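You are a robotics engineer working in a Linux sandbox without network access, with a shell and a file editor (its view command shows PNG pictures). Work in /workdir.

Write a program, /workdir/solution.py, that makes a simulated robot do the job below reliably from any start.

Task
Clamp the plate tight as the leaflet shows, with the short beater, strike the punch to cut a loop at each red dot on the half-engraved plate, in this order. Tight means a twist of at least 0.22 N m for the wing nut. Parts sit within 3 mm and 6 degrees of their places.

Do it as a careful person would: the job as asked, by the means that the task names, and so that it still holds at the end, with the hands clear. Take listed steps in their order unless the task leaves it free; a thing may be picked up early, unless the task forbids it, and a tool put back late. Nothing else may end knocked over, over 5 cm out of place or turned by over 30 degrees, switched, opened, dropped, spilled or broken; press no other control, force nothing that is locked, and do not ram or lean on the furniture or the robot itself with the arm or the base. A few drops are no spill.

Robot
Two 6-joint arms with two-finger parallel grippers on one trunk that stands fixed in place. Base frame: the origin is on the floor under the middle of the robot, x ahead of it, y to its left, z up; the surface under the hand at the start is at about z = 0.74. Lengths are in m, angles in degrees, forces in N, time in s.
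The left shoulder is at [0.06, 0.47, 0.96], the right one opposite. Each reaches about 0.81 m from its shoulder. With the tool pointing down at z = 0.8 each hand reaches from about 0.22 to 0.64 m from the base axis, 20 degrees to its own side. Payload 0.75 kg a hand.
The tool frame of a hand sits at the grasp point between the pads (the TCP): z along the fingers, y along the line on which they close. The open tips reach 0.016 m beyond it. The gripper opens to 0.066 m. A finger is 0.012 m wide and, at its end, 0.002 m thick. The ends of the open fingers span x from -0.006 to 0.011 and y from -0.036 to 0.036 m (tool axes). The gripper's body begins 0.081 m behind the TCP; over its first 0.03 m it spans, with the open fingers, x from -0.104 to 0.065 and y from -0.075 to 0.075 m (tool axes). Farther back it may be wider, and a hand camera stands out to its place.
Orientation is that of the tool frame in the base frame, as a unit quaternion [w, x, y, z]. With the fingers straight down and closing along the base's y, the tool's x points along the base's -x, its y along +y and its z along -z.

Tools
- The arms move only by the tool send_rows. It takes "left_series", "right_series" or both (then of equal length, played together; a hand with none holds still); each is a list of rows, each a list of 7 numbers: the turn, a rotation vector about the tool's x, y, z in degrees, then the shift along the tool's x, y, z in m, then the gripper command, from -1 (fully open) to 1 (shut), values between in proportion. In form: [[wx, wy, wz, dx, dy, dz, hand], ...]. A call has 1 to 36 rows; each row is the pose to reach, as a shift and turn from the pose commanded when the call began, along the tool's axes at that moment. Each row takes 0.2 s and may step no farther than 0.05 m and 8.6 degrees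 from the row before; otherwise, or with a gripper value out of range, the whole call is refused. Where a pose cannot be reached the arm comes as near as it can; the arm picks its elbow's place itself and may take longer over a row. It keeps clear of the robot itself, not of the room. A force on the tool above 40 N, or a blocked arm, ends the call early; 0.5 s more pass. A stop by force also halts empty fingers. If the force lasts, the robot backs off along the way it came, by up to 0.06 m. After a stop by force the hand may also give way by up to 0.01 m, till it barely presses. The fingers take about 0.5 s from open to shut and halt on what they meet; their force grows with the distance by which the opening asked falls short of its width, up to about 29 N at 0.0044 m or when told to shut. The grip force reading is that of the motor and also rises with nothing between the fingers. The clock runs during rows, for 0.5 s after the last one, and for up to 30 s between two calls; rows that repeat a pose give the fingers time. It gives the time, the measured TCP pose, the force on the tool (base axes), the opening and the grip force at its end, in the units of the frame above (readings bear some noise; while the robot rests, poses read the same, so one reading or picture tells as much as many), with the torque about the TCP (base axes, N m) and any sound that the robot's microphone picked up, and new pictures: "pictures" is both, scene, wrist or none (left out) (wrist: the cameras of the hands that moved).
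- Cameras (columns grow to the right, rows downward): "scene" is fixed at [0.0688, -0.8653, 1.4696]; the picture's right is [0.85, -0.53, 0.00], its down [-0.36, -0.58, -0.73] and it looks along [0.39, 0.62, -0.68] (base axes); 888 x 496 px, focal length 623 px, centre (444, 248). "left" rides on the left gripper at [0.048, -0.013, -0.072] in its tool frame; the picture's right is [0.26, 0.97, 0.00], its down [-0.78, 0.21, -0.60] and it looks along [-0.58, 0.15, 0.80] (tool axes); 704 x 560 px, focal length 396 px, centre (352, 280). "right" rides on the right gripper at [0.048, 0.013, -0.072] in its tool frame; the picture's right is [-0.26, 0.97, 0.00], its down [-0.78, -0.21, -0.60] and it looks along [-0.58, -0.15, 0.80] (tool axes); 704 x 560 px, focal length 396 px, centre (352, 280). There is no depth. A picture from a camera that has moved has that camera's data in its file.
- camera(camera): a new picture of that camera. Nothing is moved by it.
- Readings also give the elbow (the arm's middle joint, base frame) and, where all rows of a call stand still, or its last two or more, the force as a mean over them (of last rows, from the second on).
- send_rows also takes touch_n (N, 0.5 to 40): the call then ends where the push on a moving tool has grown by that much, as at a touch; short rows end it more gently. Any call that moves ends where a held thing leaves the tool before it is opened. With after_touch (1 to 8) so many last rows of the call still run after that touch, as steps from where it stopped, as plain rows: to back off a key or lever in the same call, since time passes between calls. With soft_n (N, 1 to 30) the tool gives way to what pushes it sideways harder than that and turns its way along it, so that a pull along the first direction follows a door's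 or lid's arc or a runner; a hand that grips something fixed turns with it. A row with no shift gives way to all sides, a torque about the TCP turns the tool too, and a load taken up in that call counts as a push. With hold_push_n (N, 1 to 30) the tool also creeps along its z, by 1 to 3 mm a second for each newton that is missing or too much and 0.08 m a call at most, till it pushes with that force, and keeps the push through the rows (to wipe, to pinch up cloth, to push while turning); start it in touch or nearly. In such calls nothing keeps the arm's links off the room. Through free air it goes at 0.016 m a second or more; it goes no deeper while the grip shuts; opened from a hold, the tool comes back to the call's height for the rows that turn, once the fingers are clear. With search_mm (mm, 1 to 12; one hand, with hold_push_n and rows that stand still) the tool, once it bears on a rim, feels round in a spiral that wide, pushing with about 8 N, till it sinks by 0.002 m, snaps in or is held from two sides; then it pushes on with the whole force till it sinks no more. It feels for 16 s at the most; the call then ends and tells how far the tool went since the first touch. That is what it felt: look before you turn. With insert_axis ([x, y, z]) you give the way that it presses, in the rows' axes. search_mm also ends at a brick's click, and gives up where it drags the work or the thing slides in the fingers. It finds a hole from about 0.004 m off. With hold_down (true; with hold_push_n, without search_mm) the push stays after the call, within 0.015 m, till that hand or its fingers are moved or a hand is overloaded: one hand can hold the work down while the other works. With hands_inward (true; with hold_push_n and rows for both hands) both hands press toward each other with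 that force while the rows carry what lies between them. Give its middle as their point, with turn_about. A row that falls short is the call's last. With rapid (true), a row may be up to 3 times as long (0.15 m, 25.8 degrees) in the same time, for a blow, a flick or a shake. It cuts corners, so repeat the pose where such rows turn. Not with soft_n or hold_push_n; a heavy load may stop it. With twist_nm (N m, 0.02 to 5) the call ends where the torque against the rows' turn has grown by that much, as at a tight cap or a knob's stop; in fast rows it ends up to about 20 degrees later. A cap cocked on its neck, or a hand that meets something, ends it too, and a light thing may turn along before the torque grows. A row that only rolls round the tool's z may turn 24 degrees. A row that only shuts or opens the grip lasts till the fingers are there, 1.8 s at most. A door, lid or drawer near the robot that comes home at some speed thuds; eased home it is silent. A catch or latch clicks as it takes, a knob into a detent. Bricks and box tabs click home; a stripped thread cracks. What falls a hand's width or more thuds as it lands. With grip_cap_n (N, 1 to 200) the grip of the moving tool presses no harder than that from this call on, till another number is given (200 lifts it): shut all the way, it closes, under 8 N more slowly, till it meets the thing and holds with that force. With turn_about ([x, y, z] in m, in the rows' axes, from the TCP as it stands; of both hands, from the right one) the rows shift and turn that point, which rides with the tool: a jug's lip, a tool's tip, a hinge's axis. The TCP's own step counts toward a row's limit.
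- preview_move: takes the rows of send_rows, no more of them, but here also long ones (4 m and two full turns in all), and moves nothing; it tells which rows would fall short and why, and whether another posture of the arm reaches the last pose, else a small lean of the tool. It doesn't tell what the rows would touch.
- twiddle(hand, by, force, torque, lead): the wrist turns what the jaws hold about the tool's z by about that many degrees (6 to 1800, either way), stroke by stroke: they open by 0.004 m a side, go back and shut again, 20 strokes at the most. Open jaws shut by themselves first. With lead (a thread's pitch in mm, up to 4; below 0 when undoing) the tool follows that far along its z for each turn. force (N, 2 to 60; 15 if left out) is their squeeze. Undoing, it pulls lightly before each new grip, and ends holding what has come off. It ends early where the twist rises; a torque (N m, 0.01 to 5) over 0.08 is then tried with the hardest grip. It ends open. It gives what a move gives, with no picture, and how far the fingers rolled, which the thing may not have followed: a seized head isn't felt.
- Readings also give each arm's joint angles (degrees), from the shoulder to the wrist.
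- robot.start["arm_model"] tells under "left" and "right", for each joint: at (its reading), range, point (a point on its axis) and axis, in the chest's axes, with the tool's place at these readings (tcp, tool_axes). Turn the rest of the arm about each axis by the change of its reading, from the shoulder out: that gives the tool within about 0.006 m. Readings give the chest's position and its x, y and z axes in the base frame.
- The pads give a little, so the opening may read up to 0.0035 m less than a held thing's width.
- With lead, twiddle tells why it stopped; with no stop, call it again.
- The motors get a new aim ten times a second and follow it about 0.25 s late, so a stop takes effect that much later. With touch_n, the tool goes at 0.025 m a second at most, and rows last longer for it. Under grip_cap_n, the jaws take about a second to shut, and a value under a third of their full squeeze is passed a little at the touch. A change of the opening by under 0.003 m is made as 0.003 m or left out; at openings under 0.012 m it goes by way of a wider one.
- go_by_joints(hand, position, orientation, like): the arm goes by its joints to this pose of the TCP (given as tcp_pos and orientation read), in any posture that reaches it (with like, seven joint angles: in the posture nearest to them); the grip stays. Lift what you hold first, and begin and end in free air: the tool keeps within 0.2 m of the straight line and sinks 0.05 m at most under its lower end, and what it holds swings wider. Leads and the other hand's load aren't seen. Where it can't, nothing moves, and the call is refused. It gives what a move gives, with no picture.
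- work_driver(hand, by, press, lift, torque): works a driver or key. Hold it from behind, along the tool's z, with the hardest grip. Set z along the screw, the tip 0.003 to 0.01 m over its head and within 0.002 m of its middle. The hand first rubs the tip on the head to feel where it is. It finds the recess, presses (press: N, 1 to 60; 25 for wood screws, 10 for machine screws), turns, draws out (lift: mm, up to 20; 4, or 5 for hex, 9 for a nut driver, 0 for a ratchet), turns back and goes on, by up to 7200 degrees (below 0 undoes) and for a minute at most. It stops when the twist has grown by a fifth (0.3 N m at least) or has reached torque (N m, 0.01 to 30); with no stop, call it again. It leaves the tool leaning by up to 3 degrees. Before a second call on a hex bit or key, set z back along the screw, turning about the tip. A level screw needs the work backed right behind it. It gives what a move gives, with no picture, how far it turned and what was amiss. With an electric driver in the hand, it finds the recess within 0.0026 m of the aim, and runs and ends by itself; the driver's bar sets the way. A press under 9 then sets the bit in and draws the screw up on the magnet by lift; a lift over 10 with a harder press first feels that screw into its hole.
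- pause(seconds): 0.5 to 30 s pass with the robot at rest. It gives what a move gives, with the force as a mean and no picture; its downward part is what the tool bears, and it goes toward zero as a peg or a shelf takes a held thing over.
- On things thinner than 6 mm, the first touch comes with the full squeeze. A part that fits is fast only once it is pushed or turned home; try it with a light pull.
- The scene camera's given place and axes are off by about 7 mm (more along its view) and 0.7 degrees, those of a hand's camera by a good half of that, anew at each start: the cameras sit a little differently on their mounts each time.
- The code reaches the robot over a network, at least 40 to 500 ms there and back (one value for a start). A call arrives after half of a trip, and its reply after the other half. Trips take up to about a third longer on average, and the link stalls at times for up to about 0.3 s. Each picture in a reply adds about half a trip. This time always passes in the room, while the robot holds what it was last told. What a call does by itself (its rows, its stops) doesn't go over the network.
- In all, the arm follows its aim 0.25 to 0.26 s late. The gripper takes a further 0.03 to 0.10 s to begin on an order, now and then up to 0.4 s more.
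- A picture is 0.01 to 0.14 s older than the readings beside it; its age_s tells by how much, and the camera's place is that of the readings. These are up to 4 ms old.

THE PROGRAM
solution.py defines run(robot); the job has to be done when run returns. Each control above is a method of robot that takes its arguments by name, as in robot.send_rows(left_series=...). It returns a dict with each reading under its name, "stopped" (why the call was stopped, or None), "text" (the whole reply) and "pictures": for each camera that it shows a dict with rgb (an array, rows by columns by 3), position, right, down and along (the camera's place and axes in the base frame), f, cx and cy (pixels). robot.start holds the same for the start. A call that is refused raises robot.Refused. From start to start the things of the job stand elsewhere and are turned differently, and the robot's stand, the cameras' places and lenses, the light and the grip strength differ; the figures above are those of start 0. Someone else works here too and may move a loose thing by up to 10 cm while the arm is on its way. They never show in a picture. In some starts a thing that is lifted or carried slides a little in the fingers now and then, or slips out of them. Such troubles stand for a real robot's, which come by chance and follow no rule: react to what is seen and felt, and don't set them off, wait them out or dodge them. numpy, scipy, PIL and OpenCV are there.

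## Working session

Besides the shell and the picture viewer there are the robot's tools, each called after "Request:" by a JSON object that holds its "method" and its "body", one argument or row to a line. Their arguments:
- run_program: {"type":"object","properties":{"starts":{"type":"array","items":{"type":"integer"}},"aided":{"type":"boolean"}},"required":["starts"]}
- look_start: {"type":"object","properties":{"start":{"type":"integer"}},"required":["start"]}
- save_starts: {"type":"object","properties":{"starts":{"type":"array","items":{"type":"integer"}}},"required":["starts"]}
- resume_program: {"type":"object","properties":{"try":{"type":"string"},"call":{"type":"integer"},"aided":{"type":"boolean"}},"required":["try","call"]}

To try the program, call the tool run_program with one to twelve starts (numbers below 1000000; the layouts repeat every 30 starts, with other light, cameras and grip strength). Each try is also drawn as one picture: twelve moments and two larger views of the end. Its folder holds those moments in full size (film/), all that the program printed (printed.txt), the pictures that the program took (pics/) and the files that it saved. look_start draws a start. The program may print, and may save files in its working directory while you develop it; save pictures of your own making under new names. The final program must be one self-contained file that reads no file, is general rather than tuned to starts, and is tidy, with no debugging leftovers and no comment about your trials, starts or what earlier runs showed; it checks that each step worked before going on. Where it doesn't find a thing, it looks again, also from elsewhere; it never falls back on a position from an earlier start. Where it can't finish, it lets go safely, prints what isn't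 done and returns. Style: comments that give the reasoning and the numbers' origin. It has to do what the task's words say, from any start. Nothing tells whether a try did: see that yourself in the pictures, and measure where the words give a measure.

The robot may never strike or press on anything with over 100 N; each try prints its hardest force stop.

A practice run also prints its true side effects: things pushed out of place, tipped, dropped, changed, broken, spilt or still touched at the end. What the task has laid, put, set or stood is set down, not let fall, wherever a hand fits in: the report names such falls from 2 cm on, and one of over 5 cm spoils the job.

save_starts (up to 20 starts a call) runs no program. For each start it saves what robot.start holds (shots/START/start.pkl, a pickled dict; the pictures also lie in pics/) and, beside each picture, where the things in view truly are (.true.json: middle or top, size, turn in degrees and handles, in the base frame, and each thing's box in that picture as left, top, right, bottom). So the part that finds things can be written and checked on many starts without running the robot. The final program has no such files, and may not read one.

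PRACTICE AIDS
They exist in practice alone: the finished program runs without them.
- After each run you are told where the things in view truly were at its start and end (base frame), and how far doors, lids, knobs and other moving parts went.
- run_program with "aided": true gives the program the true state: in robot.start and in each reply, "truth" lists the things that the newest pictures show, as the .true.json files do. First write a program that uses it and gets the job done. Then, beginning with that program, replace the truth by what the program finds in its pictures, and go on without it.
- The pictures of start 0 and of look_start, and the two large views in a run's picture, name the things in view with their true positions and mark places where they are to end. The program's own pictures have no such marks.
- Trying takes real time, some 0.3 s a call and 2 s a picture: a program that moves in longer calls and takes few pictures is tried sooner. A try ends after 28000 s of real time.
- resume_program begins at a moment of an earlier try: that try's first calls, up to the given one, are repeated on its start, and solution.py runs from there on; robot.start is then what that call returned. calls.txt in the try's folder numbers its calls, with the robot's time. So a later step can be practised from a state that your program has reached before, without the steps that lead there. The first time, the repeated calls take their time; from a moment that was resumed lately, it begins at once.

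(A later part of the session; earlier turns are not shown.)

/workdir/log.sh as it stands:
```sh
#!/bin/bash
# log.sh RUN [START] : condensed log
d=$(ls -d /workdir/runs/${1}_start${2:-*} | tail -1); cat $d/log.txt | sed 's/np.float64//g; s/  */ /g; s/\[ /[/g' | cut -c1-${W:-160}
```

```bash
cd /workdir; W=200 ./log.sh 071 148 | sed -n '/STATE tight/,$p' | grep -vE 'line_up|descend|lower' | sed -n '1,8p;20,32p;50,80p'; cat runs/071_start148/printed.txt; sed -n 125,320p src/75_handle.py
```

```text
[1578 2990s] STATE tight at call 1578
[1581 3000s] stand stand m0.99/115 [-0.63 0.69 1.27] #179
[1583 3010s] take punch m0.76/214 [0. -0. -0.5] #180
[1591 3026s] at [0.05 -0.37 -0.33] [0.14 1.26 0.22] 10.671318
[1592 3027s] width 0.0087
[1593 3030s] lifted punch 9.359 8.75 [3.3 -0.23] [8.5 -4.9 -7.8]
[1596 3042s] take beater m0.99/188 [0.1 -0.9 0.2] #181
[1602 3054s] at [0.03 -0.23 0.05] [0.34 0.31 1.1 ] 7.953346
[1639 3112s] tip m0.74/35 0 [0.69 -0.58 0. ] 0.6455 [1.46 -1.01 0.14] [-1.4 2.8 6.4] [4.73 2.29 -2.21] [-45.5 26.6 80.7] y-112.0 t2 #190
[1644 3127s] watch m0.66/89 m0.49/108 [2.78 2.85 0.56] [-7.55 -0.38 -3.73 -0.11 -3.56 0.61] #191
[1644 3127s] blow 0 0.058 0 118.8 [-45.5 26.6 80.7] y-112.0 t1 [1.5 1.7 25.7] y-94.0 t0
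[1645 3130s] aside -0.006277 [30.31 29.22 84.1 37.54 50.91 -74.8 ] 2.091
[1647 3135s] punch m0.79/68 [-2.12 1.52 -0.46 1.15 0.87 0.8 ] #192
[1656 3148s] watch m0.73/91 m0.76/84 [2.48 2.36 0.56] [-8.44 -0.32 -4.22 -0.06 -3.83 0.64] #193
[1656 3148s] tip m0.84/32 0 [0.59 -0.47 -0. ] 1.156 [1.32 0.13 -0.59] [-1.8 5.1 6.4] [5.5 1.86 -2.06] [-51.5 3.6 80.7] y-111.0 t2 #194
[1661 3162s] watch m0.39/96 m0.31/88 [2.64 1.7 0.21] [-8.44 -0.32 -4.22 -0.06 -3.83 0.64] #195
[1661 3162s] blow 1 0.058 6.556 1.333 [-50.5 3.6 80.7] y-110.0 t1 [1.5 1.7 25.7] y-94.0 t0
[1663 3166s] punch m0.79/67 [-2.77 1.59 -1.13 0.89 0.93 0.92] #196
[1670 3176s] watch m0.16/97 m0.33/89 [2.71 1.62 0.16] [-8.44 -0.32 -4.22 -0.06 -3.83 0.64] #197
[1670 3176s] tip m0.39/31 -18 [-14.74 7.97 0. ] 16.62 [0.34 -0.12 -0.5 ] [0.3 -0.2 3.3] [6.23 2.46 -2.65] [-52.5 4.6 80.7] y-111.0 t2 #198
[1681 3192s] watch m0.26/100 m0.26/87 [2.82 1.23 -0.01] [-8.44 -0.32 -4.22 -0.06 -3.83 0.64] #199
[1755 3305s] GIVE UP the punch does not come to stand on its dot
[1755 3305s] STATE last at call 1755
[1757 3310s] held beater m0.84/77 #217
[1763 3319s] down -2.189
[1769 3333s] stand stand m0.50/103 [-4.35 0.08 -0.34] #218
[1771 3338s] punch over stand punch m0.87/67 #219
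[1776 3348s] in stand [0.18 1.39 0.38] [-7.4 3.2 4.5]
[1782 3356s] punch back punch m0.68/137 #220
giving up: the punch does not come to stand on its dot
not done: cut the loops and put the tools back
def approach(shop, arm, thing, tool, opening, views=()):
    """Brings a hand just over a tool pose at a thing, after a last look at it. Gives that pose as it
    has to be now, or None if the thing is so far off that the plan is upset."""
    terrain = shop.terrain()
    arm.open_to(MAX_OPENING)
    shop.travel(arm, lookout(shop, arm, thing, tool, terrain), terrain)
    view = arm.look()
    fit = refit(shop, [view, *views], thing)
    dbg("take", thing, view, fit)
    if fit.match < 0.45:
        raise Moved(thing)
    change, thing.pose = fit.pose @ inv(thing.pose), fit.pose
    if np.linalg.norm(pos(change @ tool) - pos(tool)) > 7 * MM or abs(heading(change[:3, 0])) > 8:
        return None
    tool = change @ tool
    above, hover = shift(0.03 * EZ) @ tool, arm.dipped(posture(arm.side, tool, arm.q), -7 * MM)
    arm.open_to(opening)
    arm.follow(arm.line(arm.tool, above) + arm.line(above, fk(arm.side, hover)), 0.012)
    return tool


def take(shop, thing, move, lift=0.03, views=()):
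    """Takes a thing as planned. If it does not lie as the plan had it, this gives None."""
    arm, kind = shop.arms[move.side], move.kind
    thing.pose = move.start
    tool = approach(shop, arm, thing, move.start @ move.grip, kind.wide, views)
    if tool is None:
        return None
    # Where the fingers' ends have to be just over the ground, they feel for it.
    ground = shop.terrain(thing)
    gap = ground.gap(ground.tight, tool[None], finger_points(kind.width))[0]
    for attempt in range(3):
        arm.descend(arm.line_up(tool, 7 * MM, tolerance=1.2 * MM), (gap + 2 * MM) * (gap < 3 * MM))
        miss = np.linalg.norm(pos(arm.tool) - pos(tool) + EZ * gap * (gap < 3 * MM))
        dbg("at", untwist(arm.tool @ inv(tool))[3:] * 57, (pos(arm.tool) - pos(tool)) * 1e3, gap * 1e3)
        if miss < (3 + attempt) * MM:
            break
    else:
        raise Lost(f"the fingers do not get round the {thing.name}")
    arm.set_grip(0)
    arm.hold = Hold(shop, arm, thing, kind, inv(thing.pose) @ arm.tool)
    dbg("width", arm.opening)
    arm.hold.check()
    arm.load = kind.mass
    arm.rise(lift, 0.01)
    dbg("lifted", thing, gravity_torque(arm.side, arm.q, arm.load)[1], gravity_torque(arm.side, arm.q, 0)[1], (arm.motors - arm.command_q)[1:3], arm.force)
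    arm.hold.check()
    return arm.hold


def rake(shop, thing, sweep):
    """Sweeps a part along the table with the fingers; it may turn or tumble on the way."""
    arm = shop.arms[sweep.side]
    tool = approach(shop, arm, thing, sweep.tool, RAKE_OPENING)
    if tool is not None:
        arm.descend(arm.line_up(tool, 7 * MM, tolerance=1.5 * MM))
        dbg("hooked", (pos(arm.tool) - pos(tool)) * 1e3, arm.force, arm.look())
        arm.ease(arm.line(tool, shift(sweep.way) @ tool, 0.01), 0.005)
        dbg("raked", (pos(arm.tool) - pos(tool) - sweep.way) * 1e3, arm.force, arm.look())
        arm.rise(0.04)
        thing.pose = shift(sweep.move) @ thing.pose
        shop.find_again(thing)


def set_down(hold, pose, settle=np.eye(4)):
    """Puts a thing down on a level top; `settle` is how it will move once it is let go."""
    arm, thing = hold.arm, hold.thing
    hold.carry(shift(0.02 * EZ) @ pose)
    if hold.kind.exact:
        view = arm.look()
        fit = hold.measure(view)
        dbg("held", hold.thing, view, fit)
    arm.descend(hold.line_up(pose, 8 * MM, 3 * MM), 2.5 * MM)
    dbg("down", hold.above(pose) * 1e3)
    hold.release()
    thing.pose = shift((pos(thing.pose) - pos(pose)) * [1, 1, 0]) @ settle @ pose
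    if not hold.kind.exact:
        hold.shop.find_again(thing)


def put_back(hold):
    """Puts a thing down with the hand as it took it, however it may have turned in the fingers since."""
    pose = hold.taken @ inv(hold.grip)
    low, ground = (apply(T, hold.thing.shape.corners)[:, 2].min() for T in (pose, hold.origin))
    set_down(hold, shift(max(ground - low, 0) * EZ) @ pose)


def align(hold, goal, entry):
    """Brings a thing just over its place (block frame) by sight. Gives that place as this arm sees it,
    and the posture in which the thing enters it."""
    shop, arm, thing = hold.shop, hold.arm, hold.thing
    site, spread = shop.block, inv(freedom([2.5] * 3, [0.5] * 3))
    hold.carry(shift((entry + 0.03) * EZ) @ site @ goal)
    for k in range(4):
        view = arm.look()
        held = hold.measure(view)
        others = shop.solids(hold.pose[:3, 3], thing, block=False) + [(s, hold.pose) for s in thing.shape.solids]
        fit = fit_shape([view], BLOCK_CLOSE, site, inv(spread), (12, 8, 5, 3, 3), others)
        if fit.match > 0.45:
            site, spread = fit.pose, inv(fit.information)
        spread = spread + inv(freedom([0.4] * 3, [0.1] * 3))
        before = arm.q
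        landing = hold.line_up(shift(max(entry - MM, 0) * EZ) @ site @ goal, (7 if entry else 11) * MM)
        dbg("align", thing, view, held, fit, pos(inv(shop.block) @ site) * 1e3, pos(inv(hold.grip)) * 1e3)
        if k and abs(arm.q - before).max() < 0.6:
            break
    return site @ goal, landing


def press_to(hold, seat, depth):
    """Pushes a thing down till it is no more than `depth` over its seat, feeling round if it catches."""
    arm, radius = hold.arm, 1.5 * MM
    for _ in range(8):
        before = hold.above(seat)
        dbg("press", before * 1e3, depth * 1e3, hold.arm.force, (pos(hold.pose) - pos(seat))[:2] * 1e3)
        if before < depth or radius > 5 * MM:
            break
        arm.stir(radius)
        sunk = before - hold.above(seat)
        if sunk < 0.2 * MM:
            radius += MM
        elif hold.above(seat) > depth:          # it is on its way in, and the push is kept up
            arm.ease([arm.dipped(arm.aim, sunk + 0.5 * MM)], 0.003)
    return hold.above(seat) < depth


def insert(hold, goal, entry):
    """Puts a thing into its place; `entry` is the height over that at which it could catch on a rim."""
    arm = hold.arm
    # What the camera judges worst is how far away the thing is, so later tries are made nearer and farther.
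    for farther in np.array([0, 0, 1.5, -1.5, 3, -3]) * MM:
        ahead = inv(hold.shop.block)[:3, :3] @ unit(pos(hold.pose - arm.tool @ arm.mount) * [1, 1, 0])
        seat, landing = align(hold, shift(farther * ahead) @ goal, entry)
        # 5 mm of overtravel press with 5 to 15 N, depending on the arm's reach.
        arm.descend(landing, np.clip(entry, 2.5 * MM, 5 * MM))
        entered = not entry or press_to(hold, seat, max(entry - 2.8 * MM, 2.2 * MM))
        # A nut slides the last bit by itself; more pushing would only cock it in the fingers.
        enough = (4.2 if hold.thing.name == "nut" else 1.2) * MM
        while entry and entered and hold.above(seat) > enough:
            before = hold.above(seat)
            down = min(before + 3 * MM, 8 * MM)
            arm.drive(arm.q, arm.line(arm.tool, shift(0, 0, -down) @ arm.tool, 0.004), 0.003)
            entered = press_to(hold, seat, max(before - 2 * MM, 2.8 * MM, enough))
            if before < 3.5 * MM:
                break
        if entered:
            dbg("seat", hold.above(seat) * 1e3, arm.force)
            return hold.release()
        arm.rise(entry + 0.01 - hold.above(seat), 0.006)
        hold.settled = hold.grip
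        if angle_between(hold.grip[:3, 2], (inv(hold.origin) @ hold.taken)[:3, 2]) > 12:
            break                               # it has turned so far that a new grip is better
    raise Lost(f"the {hold.thing.name} does not go into its place")


# What else a strap or a nut can do on its stud: swing round, or sit cocked on the tip.
ON_A_STUD = [*turn(2, [20, -20, 40, -40, 60, -60, 90]),
             *(shift(6 * MM * EZ) @ turn(axis, a) for a in (15, -15, 30, -30) for axis in (0, 1))]


def inspect(shop, arm, thing, play, near=True):
    """Sees how a thing sits on the block, by fitting both to the same views; gives its pose there.

    `play`: mm by which its place lets it stray sideways; `near`: whether the hand is over it already.
    """
    arm.open_to(MAX_OPENING)
    pose, seen = thing.pose, 0
    prior = freedom([play, play, 3], [3, 3, 0.01 if thing.round else 5])
    for swing in [None] * near + [0, 60, -60]:
        for view in [arm.look()] if swing is None else shop.peek(arm, thing.middle, 0.2, swing, 10):
            site = fit_shape([view], BLOCK_CLOSE, shop.block, freedom([2] * 3, [0.4] * 3), (10, 7, 5, 3, 3),
                             shop.solids(thing.middle, block=False))
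            error = site.pose @ inv(shop.block) if site.match > 0.4 else np.eye(4)
            fits = []
            for guess in [np.eye(4)] + ON_A_STUD * (thing.name in ("strap", "nut") and not seen):
                fits.append(fit_shape([view], thing.shape, error @ pose @ guess, prior, (14, 9, 6, 4, 3, 3),
                                      shop.solids(thing.middle, thing)))
                if fits[-1].match > 0.65:
                    break
            fit = max(fits, key=lambda fit: fit.match + 0.1 * (fit is fits[0]))
            spread = np.sqrt(np.diag(inv(fit.information)))
            dbg("inspect", thing, view, fit, site, spread * ([1e3] * 3 + [57] * 3))
            if fit.match > 0.45:
                pose, prior, seen = inv(error) @ fit.pose, fit.information, seen + 1
                if spread[:3].max() < 1.1 * MM and spread[5] < np.radians(2):
                    thing.pose = pose
                    return inv(shop.block) @ pose
    if seen < 2:
        raise Lost(f"the {thing.name} is not seen in its place")
    thing.pose = pose
    return inv(shop.block) @ pose
```

View /workdir/runs/071_start148/film.png

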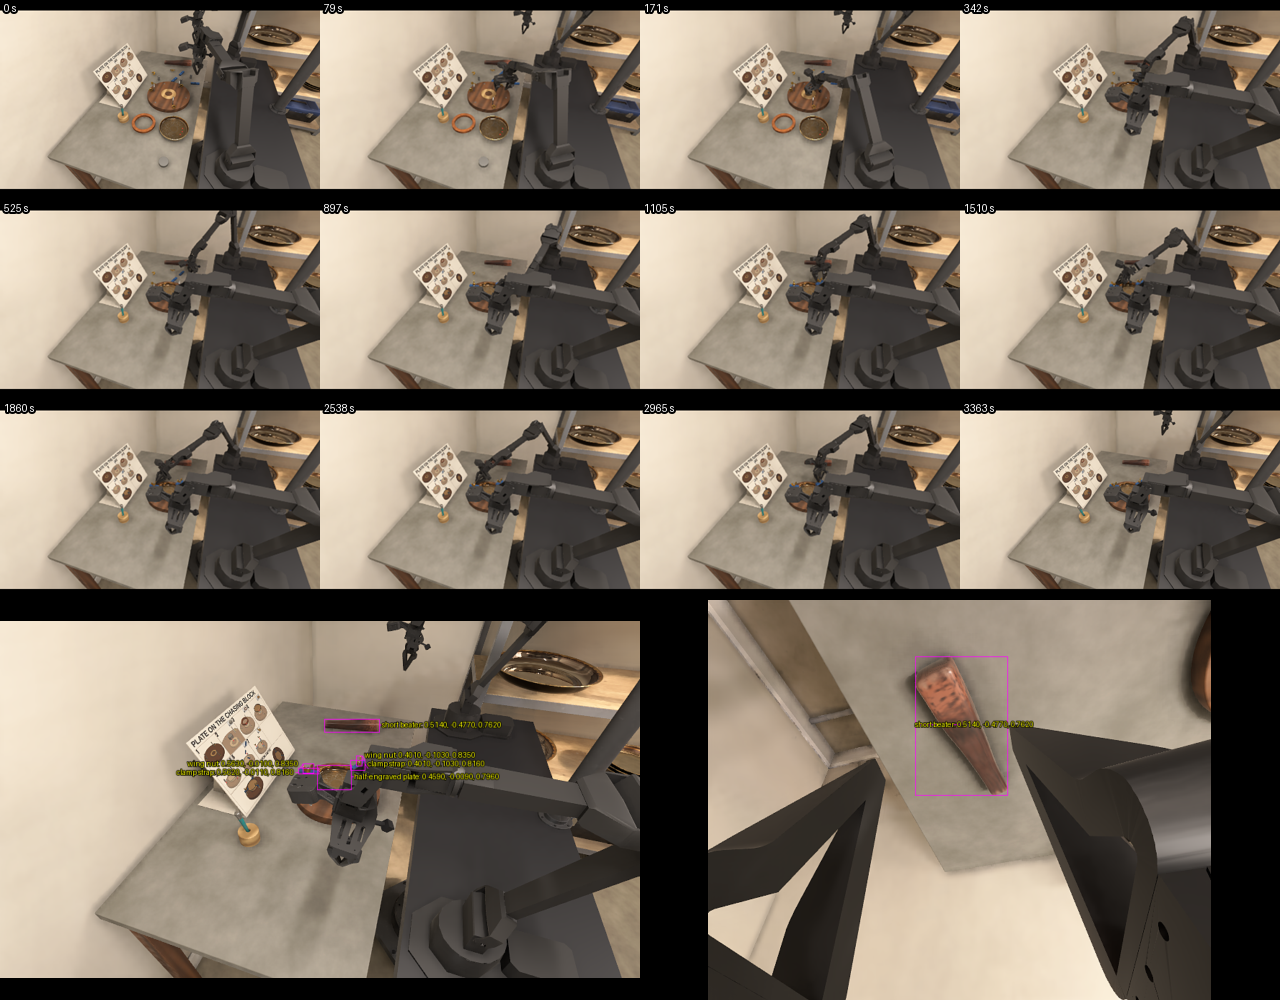

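```bash
cd /workdir; wc -l src/*.py
```

```text
   208 src/10_kin.py
   190 src/20_shapes.py
   222 src/30_vision.py
   253 src/40_arm.py
   120 src/50_calib.py
   230 src/55_search.py
   310 src/60_plan.py
    53 src/65_places.py
   224 src/70_shop.py
   315 src/75_handle.py
   119 src/78_build.py
   277 src/80_screw.py
   366 src/85_strike.py
    37 src/90_run.py
     5 src/dev_a.py
     5 src/dev_b.py
    19 src/dev_c.py
    24 src/dev_close.py
    16 src/dev_d.py
    25 src/dev_e.py
    13 src/dev_f.py
    20 src/dev_g.py
    17 src/dev_h.py
    14 src/dev_k.py
    43 src/dev_p.py
    23 src/dev_r.py
    33 src/dev_survey.py
    36 src/dev_t.py
    15 src/dev_u.py
   111 src/dev_util.py
  3343 total
```

```bash
cd /workdir; cat src/85_strike.py
```

```text
# ----------------------------------------------------------------------------------------------
# Striking the punch. One hand holds it from the side, well under its head. The other holds the
# beater at its balance and strikes with the thick end; between blows it stands aside, and its
# camera tells where the tip is and what has become of the dot.
# ----------------------------------------------------------------------------------------------

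KINDS["punch"] = Kind("punch", PUNCH, 0.1, 11.6,
                      [(pinch((0, 0, z), 0, p, 6), abs(p - 74) / 15 + (z - 60) / 15)
                       for p in (68, 74, 80) for z in (60, 66, 72)], ROUND, play=((4, 0.5, 0.8), (1, 1.5, 1)))
KINDS["punch"].wide = 45 * MM                   # its head and its lean in the stand must pass too
# Off the table it can be taken only with the very ends of the fingers.
FALLEN_PUNCH = Kind("punch", PUNCH, 0.1, 12, [(pinch((0, 0, 75), 0, p, d), abs(p - 70) / 15 + (d - 11) / 2)
                                              for p in (55, 62, 70, 78) for d in (11, 12.5)], ROUND)
KINDS["beater"] = Kind("beater", BEATER, 0.3, 46,
                       [(pinch((x, 0, 19), yaw, p, 4), steep(p) + abs(x - 16) / 12)
                        for p in PITCHES[:-3] for x in (10, 16, 22) for yaw in (0, 180)], np.eye(4),
                       play=((8, 2, 2), (1, 6, 1)))
KINDS["beater"].held_shape = BEATER.plain(2.5)
PUNCH_IN_GLARE = PUNCH.plain(1.2)
PUNCH_LENGTH = PUNCH.corners[:, 2].max()
FACE = turn(1, 90) @ shift(-125 * MM, 0, -21 * MM)      # the beater as it stands on its thick end
SWING = 0.16                                    # height from which it strikes


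def plan_strikes(shop, punch, beater, dots, holding=None):
    """The moves that take punch and beater, unless `holding` has taken the punch already.
    Each ends at the turn in which the tool is held over the dots."""
    holder = holding.side if holding else shop.nearest_arm(punch.middle).side
    striker = SIDES[holder == SIDES[0]]
    starts = {thing: start_station(shop, thing, shop.terrain(thing)) for thing in (punch, beater)}
    skin = np.concatenate([cover(solid, 8 * MM) for solid in BEATER.solids])

    def moves(thing, side, costs):
        """From the costs at the dots, by grip and turn: the moves, the cheapest first."""
        kind, start, k = KINDS[thing.name], starts[thing], SIDES.index(side)
        costs = costs + (start.costs[k] + kind.grip_costs)[:, None]
        for grip, spin in zip(*np.unravel_index(np.argsort(costs, None), costs.shape)):
            yield SimpleNamespace(kind=kind, side=side, grip=kind.grips[grip], cost=costs[grip, spin],
                                  start=start.poses[start.choice[k, grip]], end=ROUND[spin])

    def striking(holding, dot):
        """What each grip and turn of the beater costs with the other hand holding the punch on a dot."""
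        q = ik(holder, shift(dot) @ holding.end @ holding.grip)
        terrain = Terrain(shop.standing(punch, beater) + arm_shapes(holder, q, holding.kind.width))
        kind, heads = KINDS["beater"], shift(dot + PUNCH_LENGTH * EZ) @ ROUND @ FACE
        costs = pose_costs(striker, heads @ kind.grips[:, None], terrain, (kind.width,), kind.mass, SWING)
        # The beater itself has to pass that hand too, the more widely the better.
        for aside, cost in ((0, np.inf), (5, 1), (10, 0.4)):
            swayed = (shift(circle(aside * MM, 0, n=6))[:, None] @ heads).reshape(-1, 4, 4)
            costs += np.where(terrain.gap(terrain.wide, swayed, skin).reshape(6, -1).min(0) < 2 * MM, cost, 0)
        return costs

    kind = KINDS["punch"]
    tools = shift(dots)[:, None, None] @ ROUND @ kind.grips[:, None]
    costs = pose_costs(holder, tools, shop.terrain(punch, beater), (kind.width,), kind.mass, 0.07).max(0)
    best, best_cost = None, np.inf
    for first in [holding] if holding else itertools.islice(moves(punch, holder, costs), 12):
        if first.cost < best_cost - 0.5:
            second = next(moves(beater, striker, np.max([striking(first, dot) for dot in dots], 0)))
            if first.cost + second.cost < best_cost:
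                best, best_cost = (first, second), first.cost + second.cost
    if best is None:
        raise Failed("the hands do not reach the dots with punch and beater")
    return best


def pale_lines(view, dot, others):
    """Square millimetres of thin pale lines within 16 mm of a dot. Fresh cuts are bluer than brass."""
    chart = Chart(dot[:2] - 0.02, dot[:2] + 0.02, dot[2], MM / 3)
    F, seen = chart.lay(view)
    seen &= ~view.hidden(chart.points.reshape(-1, 3), others, 0).reshape(seen.shape)
    blue = np.where(seen, F @ np.array([1, -1 / 3, -2 / 3]), 9).astype(np.float32)
    lines = (cv2.morphologyEx(blue, cv2.MORPH_TOPHAT, disc(5)) > 0.3) & seen
    return (lines & (np.linalg.norm(chart.points - dot, axis=-1) < 16 * MM)).sum() / 9


def sight_stand(shop, arm, tool=None):
    """Sees where the punch's stand is now, from near a tool pose or else from above; gives the views."""
    stand, = shop.named("stand")
    for attempt in range(3):
        if tool is None:
            views = shop.peek(arm, stand.middle + 0.06 * EZ, 0.15, -60, 10)
        else:
            shop.travel(arm, lookout(shop, arm, stand, shift(pos(stand.pose)) @ tool, shop.terrain()))
            views = [arm.look()]
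        fit = refit(shop, views, stand)
        dbg("stand", stand, *views, fit, (pos(fit.pose) - pos(stand.pose)) * 1e3)
        if fit.match > 0.45:
            stand.pose = fit.pose
            return views
        shop.find_again(stand)
    raise Failed("the punch's stand is not seen clearly")


def find_punch(shop, punch):
    """Looks for the punch in its stand, and else wherever it may have fallen."""
    stand, = shop.named("stand")
    last, punch.pose = punch.pose, stand.pose @ shift(PUNCH_IN_STAND * EZ)
    views = sight_stand(shop, shop.nearest_arm(stand.middle))
    punch.pose = stand.pose @ shift(PUNCH_IN_STAND * EZ)
    fit = refit(shop, views, punch)
    dbg("punch in stand?", punch, *views, fit)
    if fit.match < 0.4:
        punch.pose = shift(pos(last)) @ turn(1, 90)
        shop.find_again(punch)


def return_punch(hold, pose):
    """Stands the punch in its stand, turned as in this pose."""
    shop, arm, punch = hold.shop, hold.arm, hold.thing
    shop.end_waiting()
    upright = shift(PUNCH_IN_STAND * EZ) @ turn(2, heading(pose[:3, 0]))
    sight_stand(shop, arm, upright @ hold.grip)
    seat = shift(pos(shop.named("stand")[0].pose)) @ upright
    depth = STAND.corners[:, 2].max() - PUNCH_IN_STAND
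    for attempt in range(4):
        hold.carry(shift((depth + 0.015) * EZ) @ seat)
        view = arm.look()
        fit = hold.measure(view)
        dbg("punch over stand", punch, view, fit)
        arm.descend(hold.line_up(shift((depth - 8 * MM) * EZ) @ seat, 0.015, MM))
        if hold.above(seat) < depth - 4 * MM:
            break
        arm.rise(0.015, 0.006)
        hold.settled = hold.grip
    else:
        raise Failed("the punch does not go into its stand")
    arm.follow(arm.line(arm.tool, shift(1.5 * MM * EZ) @ seat @ hold.grip, 0.005), 0.004)
    dbg("in stand", (pos(hold.pose) - pos(seat)) * 1e3, arm.force)
    hold.release(0.002)
    arm.set_grip(KINDS["punch"].wide)
    arm.follow(arm.line(arm.tool, arm.tool @ shift(0, 0, -0.035)), 0.01)
    punch.pose = seat
    view = arm.look()
    fit = refit(shop, [view], punch)
    dbg("punch back", punch, view, fit)
    if fit.match < 0.4:
        raise Moved(punch)


def pick_up_punch(shop, punch):
    """Takes the punch from where it has fallen to its stand."""
    kind, terrain = FALLEN_PUNCH, shop.terrain(punch)
    seat = shop.named("stand")[0].pose @ shift(PUNCH_IN_STAND * EZ)
    for attempt in range(3):
        move = Move(kind, *(Station(kind, T, terrain, (kind.width, kind.wide)) for T in (punch.pose, seat)))
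        dbg("pick up", move.side, move.cost)
        hold = np.isfinite(move.cost) and take(shop, punch, move)
        if hold:
            return return_punch(hold, move.end)
    raise Failed("no hand can pick up the punch")


class Chasing:
    """Both hands at work on the clamped plate."""

    def __init__(self, shop):
        self.shop = shop
        self.plate, self.stand = shop.named("plate")[0], shop.named("stand")[0]
        self.tools = shop.named("punch")[0], shop.named("beater")[0]
        self.dots = apply(self.plate.pose, DOTS)
        self.uncut = list(range(len(DOTS)))
        self.blank = np.full(len(DOTS), np.inf)  # how much pale line each dot had before the blows
        self.holding = self.striking = None     # the plans for punch and beater
        self.home = None                        # where the beater was first taken, till it is back
        self.post = None                        # the posture in which the striking arm stands aside
        self.bias = np.zeros(3)                 # where the holding arm must aim, less where the dot is

    @property
    def punch(self):
        return self.shop.hold_on(self.tools[0])

    @property
    def beater(self):
        return self.shop.hold_on(self.tools[1])

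    def take_punch(self):
        shop, punch = self.shop, self.tools[0]
        for attempt in range(4):
            if self.punch:
                return
            # A second view from the side tells how far away the slim punch is.
            views = sight_stand(shop, shop.nearest_arm(self.stand.middle))
            punch.pose = self.stand.pose @ shift(PUNCH_IN_STAND * EZ)
            self.holding = plan_strikes(shop, *self.tools, self.dots)[0]
            take(shop, punch, self.holding, 0.05, views)
        raise Failed("the punch could not be taken")

    def take_beater(self):
        shop, beater = self.shop, self.tools[1]
        for attempt in range(4):
            if self.beater:
                self.home = self.beater.origin if self.home is None else self.home
                return
            self.striking = plan_strikes(shop, *self.tools, self.dots, self.holding)[1]
            take(shop, beater, self.striking)
        raise Failed("the beater could not be taken")

    def return_beater(self):
        if self.home is not None:
            self.take_beater()
            set_down(self.beater, self.home)
            self.home = None

    def mind_punch(self, *poses):
        """Makes the holding arm an obstacle for the other, as it is and with the punch at these poses."""
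        hold, arm = self.punch, self.punch.arm
        self.shop.waiting, self.shop.in_the_way = arm, []
        for q in [arm.q] + [ik(arm.side, T @ hold.grip) for T in poses]:
            self.shop.in_the_way += arm_shapes(arm.side, q, arm.opening) + [(PUNCH, fk(arm.side, q) @ inv(hold.grip))]

    def screens(self):
        """What may hide the punch or the plate from the striking hand's camera."""
        return self.shop.solids(self.plate.middle, self.plate) + [
            (solid, T) for shape, T in self.shop.in_the_way if shape is not PUNCH for solid in shape.solids]

    def aside(self, dot):
        """A posture of the striking arm from which its camera sees the tip on a dot, past the beater."""
        shop, hold, n = self.shop, self.beater, 12000
        arm, terrain = hold.arm, shop.terrain()
        # Random turns of the hand, each with the dot at a random place in the upper part of the picture.
        yaw, lean, pitch, u, v, distance = shop.rng.uniform((-70, -35, -90, -0.75, -0.55, 0.13),
                                                            (70, 35, 90, 0.75, 0.1, 0.26), (n, 6)).T
        axes = turn(2, yaw) @ self.striking.end @ FACE @ self.striking.grip @ turn(0, lean) @ turn(1, pitch)
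        sight = arm.mount @ shift(distance[:, None] * unit(np.c_[u, v, np.ones(n)]))
        tools = shift(dot - pos(axes @ sight)) @ axes
        marks = dot + np.r_[circle(20, 3, n=8), circle(7, 20, n=6), circle(7, 40, n=6), circle(7, 60, n=6)] * MM
        view, seen = imagined(arm, np.eye(4), arm.opening), apply(inv(tools), marks).reshape(-1, 3)
        clear = view.inside(view.project(seen), 20) & ~view.hidden(seen, [(s, inv(hold.grip)) for s in BEATER.solids], 3 * MM)
        clear, eyes = clear.reshape(n, -1), pos(tools @ arm.mount)
        # Seen from straight above, the plate mirrors the ceiling lights.
        q = ik(arm.side, tools)
        far = abs(q - ik(arm.side, shift(dot + PUNCH_LENGTH * EZ) @ self.striking.end @ FACE @ hold.grip)).max(1)
        reserve = lifting_reserve(arm.side, q, arm.load)
        scores = (3 * clear.mean(1) - 5 * distance - abs(angle_between(eyes - dot, EZ) - 50) / 25 - (far / 90) ** 2
                  - (2 * np.maximum(1.2 - reserve, 0)) ** 2 - np.where((joint_room(q) < 3) | (reserve < 0.4), np.inf, 0))
        others, skin = self.screens(), hand_skin(arm, arm.opening)
        best, best_score = None, -np.inf
        for k in np.argsort(-scores):
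            if scores[k] <= best_score:
                break
            if terrain.gap(terrain.wide, tools[k:k + 1], skin)[0] > 0.015:
                hidden = imagined(arm, tools[k], arm.opening).hidden(marks, others, 3 * MM)
                score = scores[k] - 3 * (hidden & clear[k]).mean() - 2 * (hidden | ~clear[k])[:8].mean()
                if score > best_score:
                    best, best_score = q[k], score
        if best is None:
            raise Failed("there is no view of the punch's tip")
        dbg("aside", best_score, best, lifting_reserve(arm.side, best, arm.load))
        return best

    def watch(self, k):
        """A picture from aside, with the place of dot k as it shows there and what may hide things."""
        hold = self.beater
        if abs(hold.arm.q - self.post).max() > 3:
            self.shop.travel(hold.arm, self.post)
        view = hold.arm.look()
        held = hold.measure(view)
        others = self.screens() + [(solid, hold.pose) for solid in BEATER.solids]
        fit = fit_shape([view], PLATE, self.plate.pose, freedom([2, 2, 1], [0.4] * 3), (10, 7, 5, 3, 3), others)
        dbg("watch", view, (BEATER, held), (PLATE, fit), (pos(fit.pose) - pos(self.plate.pose)) * 1e3,
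            untwist(self.striking.grip @ inv(hold.grip)) * ([1e3] * 3 + [57.3] * 3))
        return view, apply(fit.pose, DOTS)[k] if fit.match > 0.4 else self.dots[k], others

    def stand_punch(self, k):
        """Stands the punch on dot k."""
        hold, arm = self.punch, self.punch.arm
        view = arm.look()
        fit = hold.measure(view, ())
        dbg("punch", view, (PUNCH, fit), untwist(self.holding.grip @ inv(hold.grip)) * ([1e3] * 3 + [57.3] * 3))
        for attempt in range(10):
            goal = shift(self.dots[k] + self.bias) @ self.holding.end
            arm.descend(hold.line_up(goal, 10 * MM), 3 * MM)
            # The tip is on the plate when the hand no longer follows the shoulder's command.
            for _ in range(4):
                before = hold.above(goal)
                arm.ease([arm.dipped(arm.aim, 3 * MM)], 0.003)
                dbg("lower", before * 1e3, hold.above(goal) * 1e3)
                if before - hold.above(goal) < 1.3 * MM:
                    break
            self.mind_punch()
            view, dot, others = self.watch(k)
            for pivot in (0, 6, -6, 12, -12, 18, -18):
                grip = hold.grip @ turn(1, pivot)
                guess = shift(dot - self.dots[k] - self.bias) @ arm.tool @ inv(grip)
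                guess[2, 3] = dot[2]
                fit = fit_shape([view], PUNCH_IN_GLARE, guess, freedom([4, 4, 0.2], [1, 1, 0.01]), (14, 9, 6, 4, 3, 3), others)
                if fit.match > (0.55 if pivot else 0.45):
                    if pivot:
                        hold.grip = hold.settled = grip
                    break
            miss = (pos(fit.pose) - dot) * [1, 1, 0]
            dbg("tip", view, (PUNCH, fit), pivot, miss * 1e3, angle_between(fit.pose[:3, 2], EZ), (pos(hold.pose) - pos(goal)) * 1e3, arm.force, self.bias * 1e3, tru(self.shop, self.beater.arm, 'punch'))
            if fit.match > 0.45 and not pivot:
                self.bias = pos(hold.pose) - self.dots[k] - miss
                if np.linalg.norm(miss) < (1.3 + 0.15 * attempt) * MM:
                    self.blank[k] = min(self.blank[k], pale_lines(view, dot, others))
                    return
            arm.rise(10 * MM, 0.006)
        raise Failed("the punch does not come to stand on its dot")

    def blow(self, beyond):
        """One blow, by the shoulder alone. The arm trails its command by a quarter of a second, so the
        command goes some way beyond the punch's head for the beater to be at speed when it gets there."""
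        hold, arm = self.beater, self.beater.arm
        head = shift(pos(self.punch.pose @ shift(PUNCH_LENGTH * EZ)) - self.bias) @ self.striking.end @ FACE
        touch = posture(arm.side, head @ hold.grip, arm.q)
        top = arm.dipped(touch, -SWING)
        self.shop.travel(arm, top)
        depths = [beyond - 0.138, beyond, beyond, beyond - 0.07, -0.06]     # 0.138 is nearly a rapid row's limit
        with contextlib.suppress(Stopped):      # the blow has landed all the same
            arm.drive(top, [arm.dipped(touch, depth) for depth in depths], 0.15, rapid=True)
        if arm.reply["stopped"]: dbg("STOP", arm.reply["stopped"])
        arm.follow([top], 0.03)

    def cut(self, k):
        """Strikes, harder each time, till a loop shows round dot k."""
        goal = shift(self.dots[k] + self.bias) @ self.holding.end
        self.mind_punch(goal, shift(0.02 * EZ) @ goal)
        self.post = self.aside(self.dots[k])
        self.shop.travel(self.beater.arm, self.post)
        for beyond in (0.058, 0.068, 0.078, 0.078):
            self.stand_punch(k)
            self.blow(beyond)
            lines = pale_lines(*self.watch(k))
            dbg("blow", k, beyond, self.blank[k], lines, tru(self.shop, self.beater.arm, 'punch'), tru(self.shop, self.beater.arm, 'plate'))
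            # A loop covers 85 to 130 square millimetres, the edge of the one next to it under 20.
            if lines - self.blank[k] > 35:
                self.uncut.remove(k)
            self.punch.arm.rise(0.015, 0.006)
            self.mind_punch()
            if k not in self.uncut:
                return
        raise Failed("the blows cut no loop")

    def work(self):
        """Goes on from wherever the work stands."""
        shop, (punch, beater) = self.shop, self.tools
        if not (self.punch or shop.in_stand(punch)):
            self.return_beater()
            pick_up_punch(shop, punch)
        if self.uncut:
            self.take_punch()
            self.punch.carry(shift(self.dots[self.uncut[0]] + 0.03 * EZ) @ self.holding.end)
            self.mind_punch()
            self.take_beater()
            while self.uncut:
                self.cut(self.uncut[0])
        self.return_beater()
        if self.punch:
            return_punch(self.punch, self.punch.origin)

    def finish(self):
        shop, missing = self.shop, []
        for attempt in range(10):
            try:
                shop.end_waiting()
                while missing:
                    (find_punch if missing[0].name == "punch" else Shop.find_again)(shop, missing[0])
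                    missing.pop(0)
                return self.work()
            except (Lost, Stopped) as trouble:
                missing += get_clear(shop, trouble)
        raise Failed("punch and beater keep slipping or catching")
```

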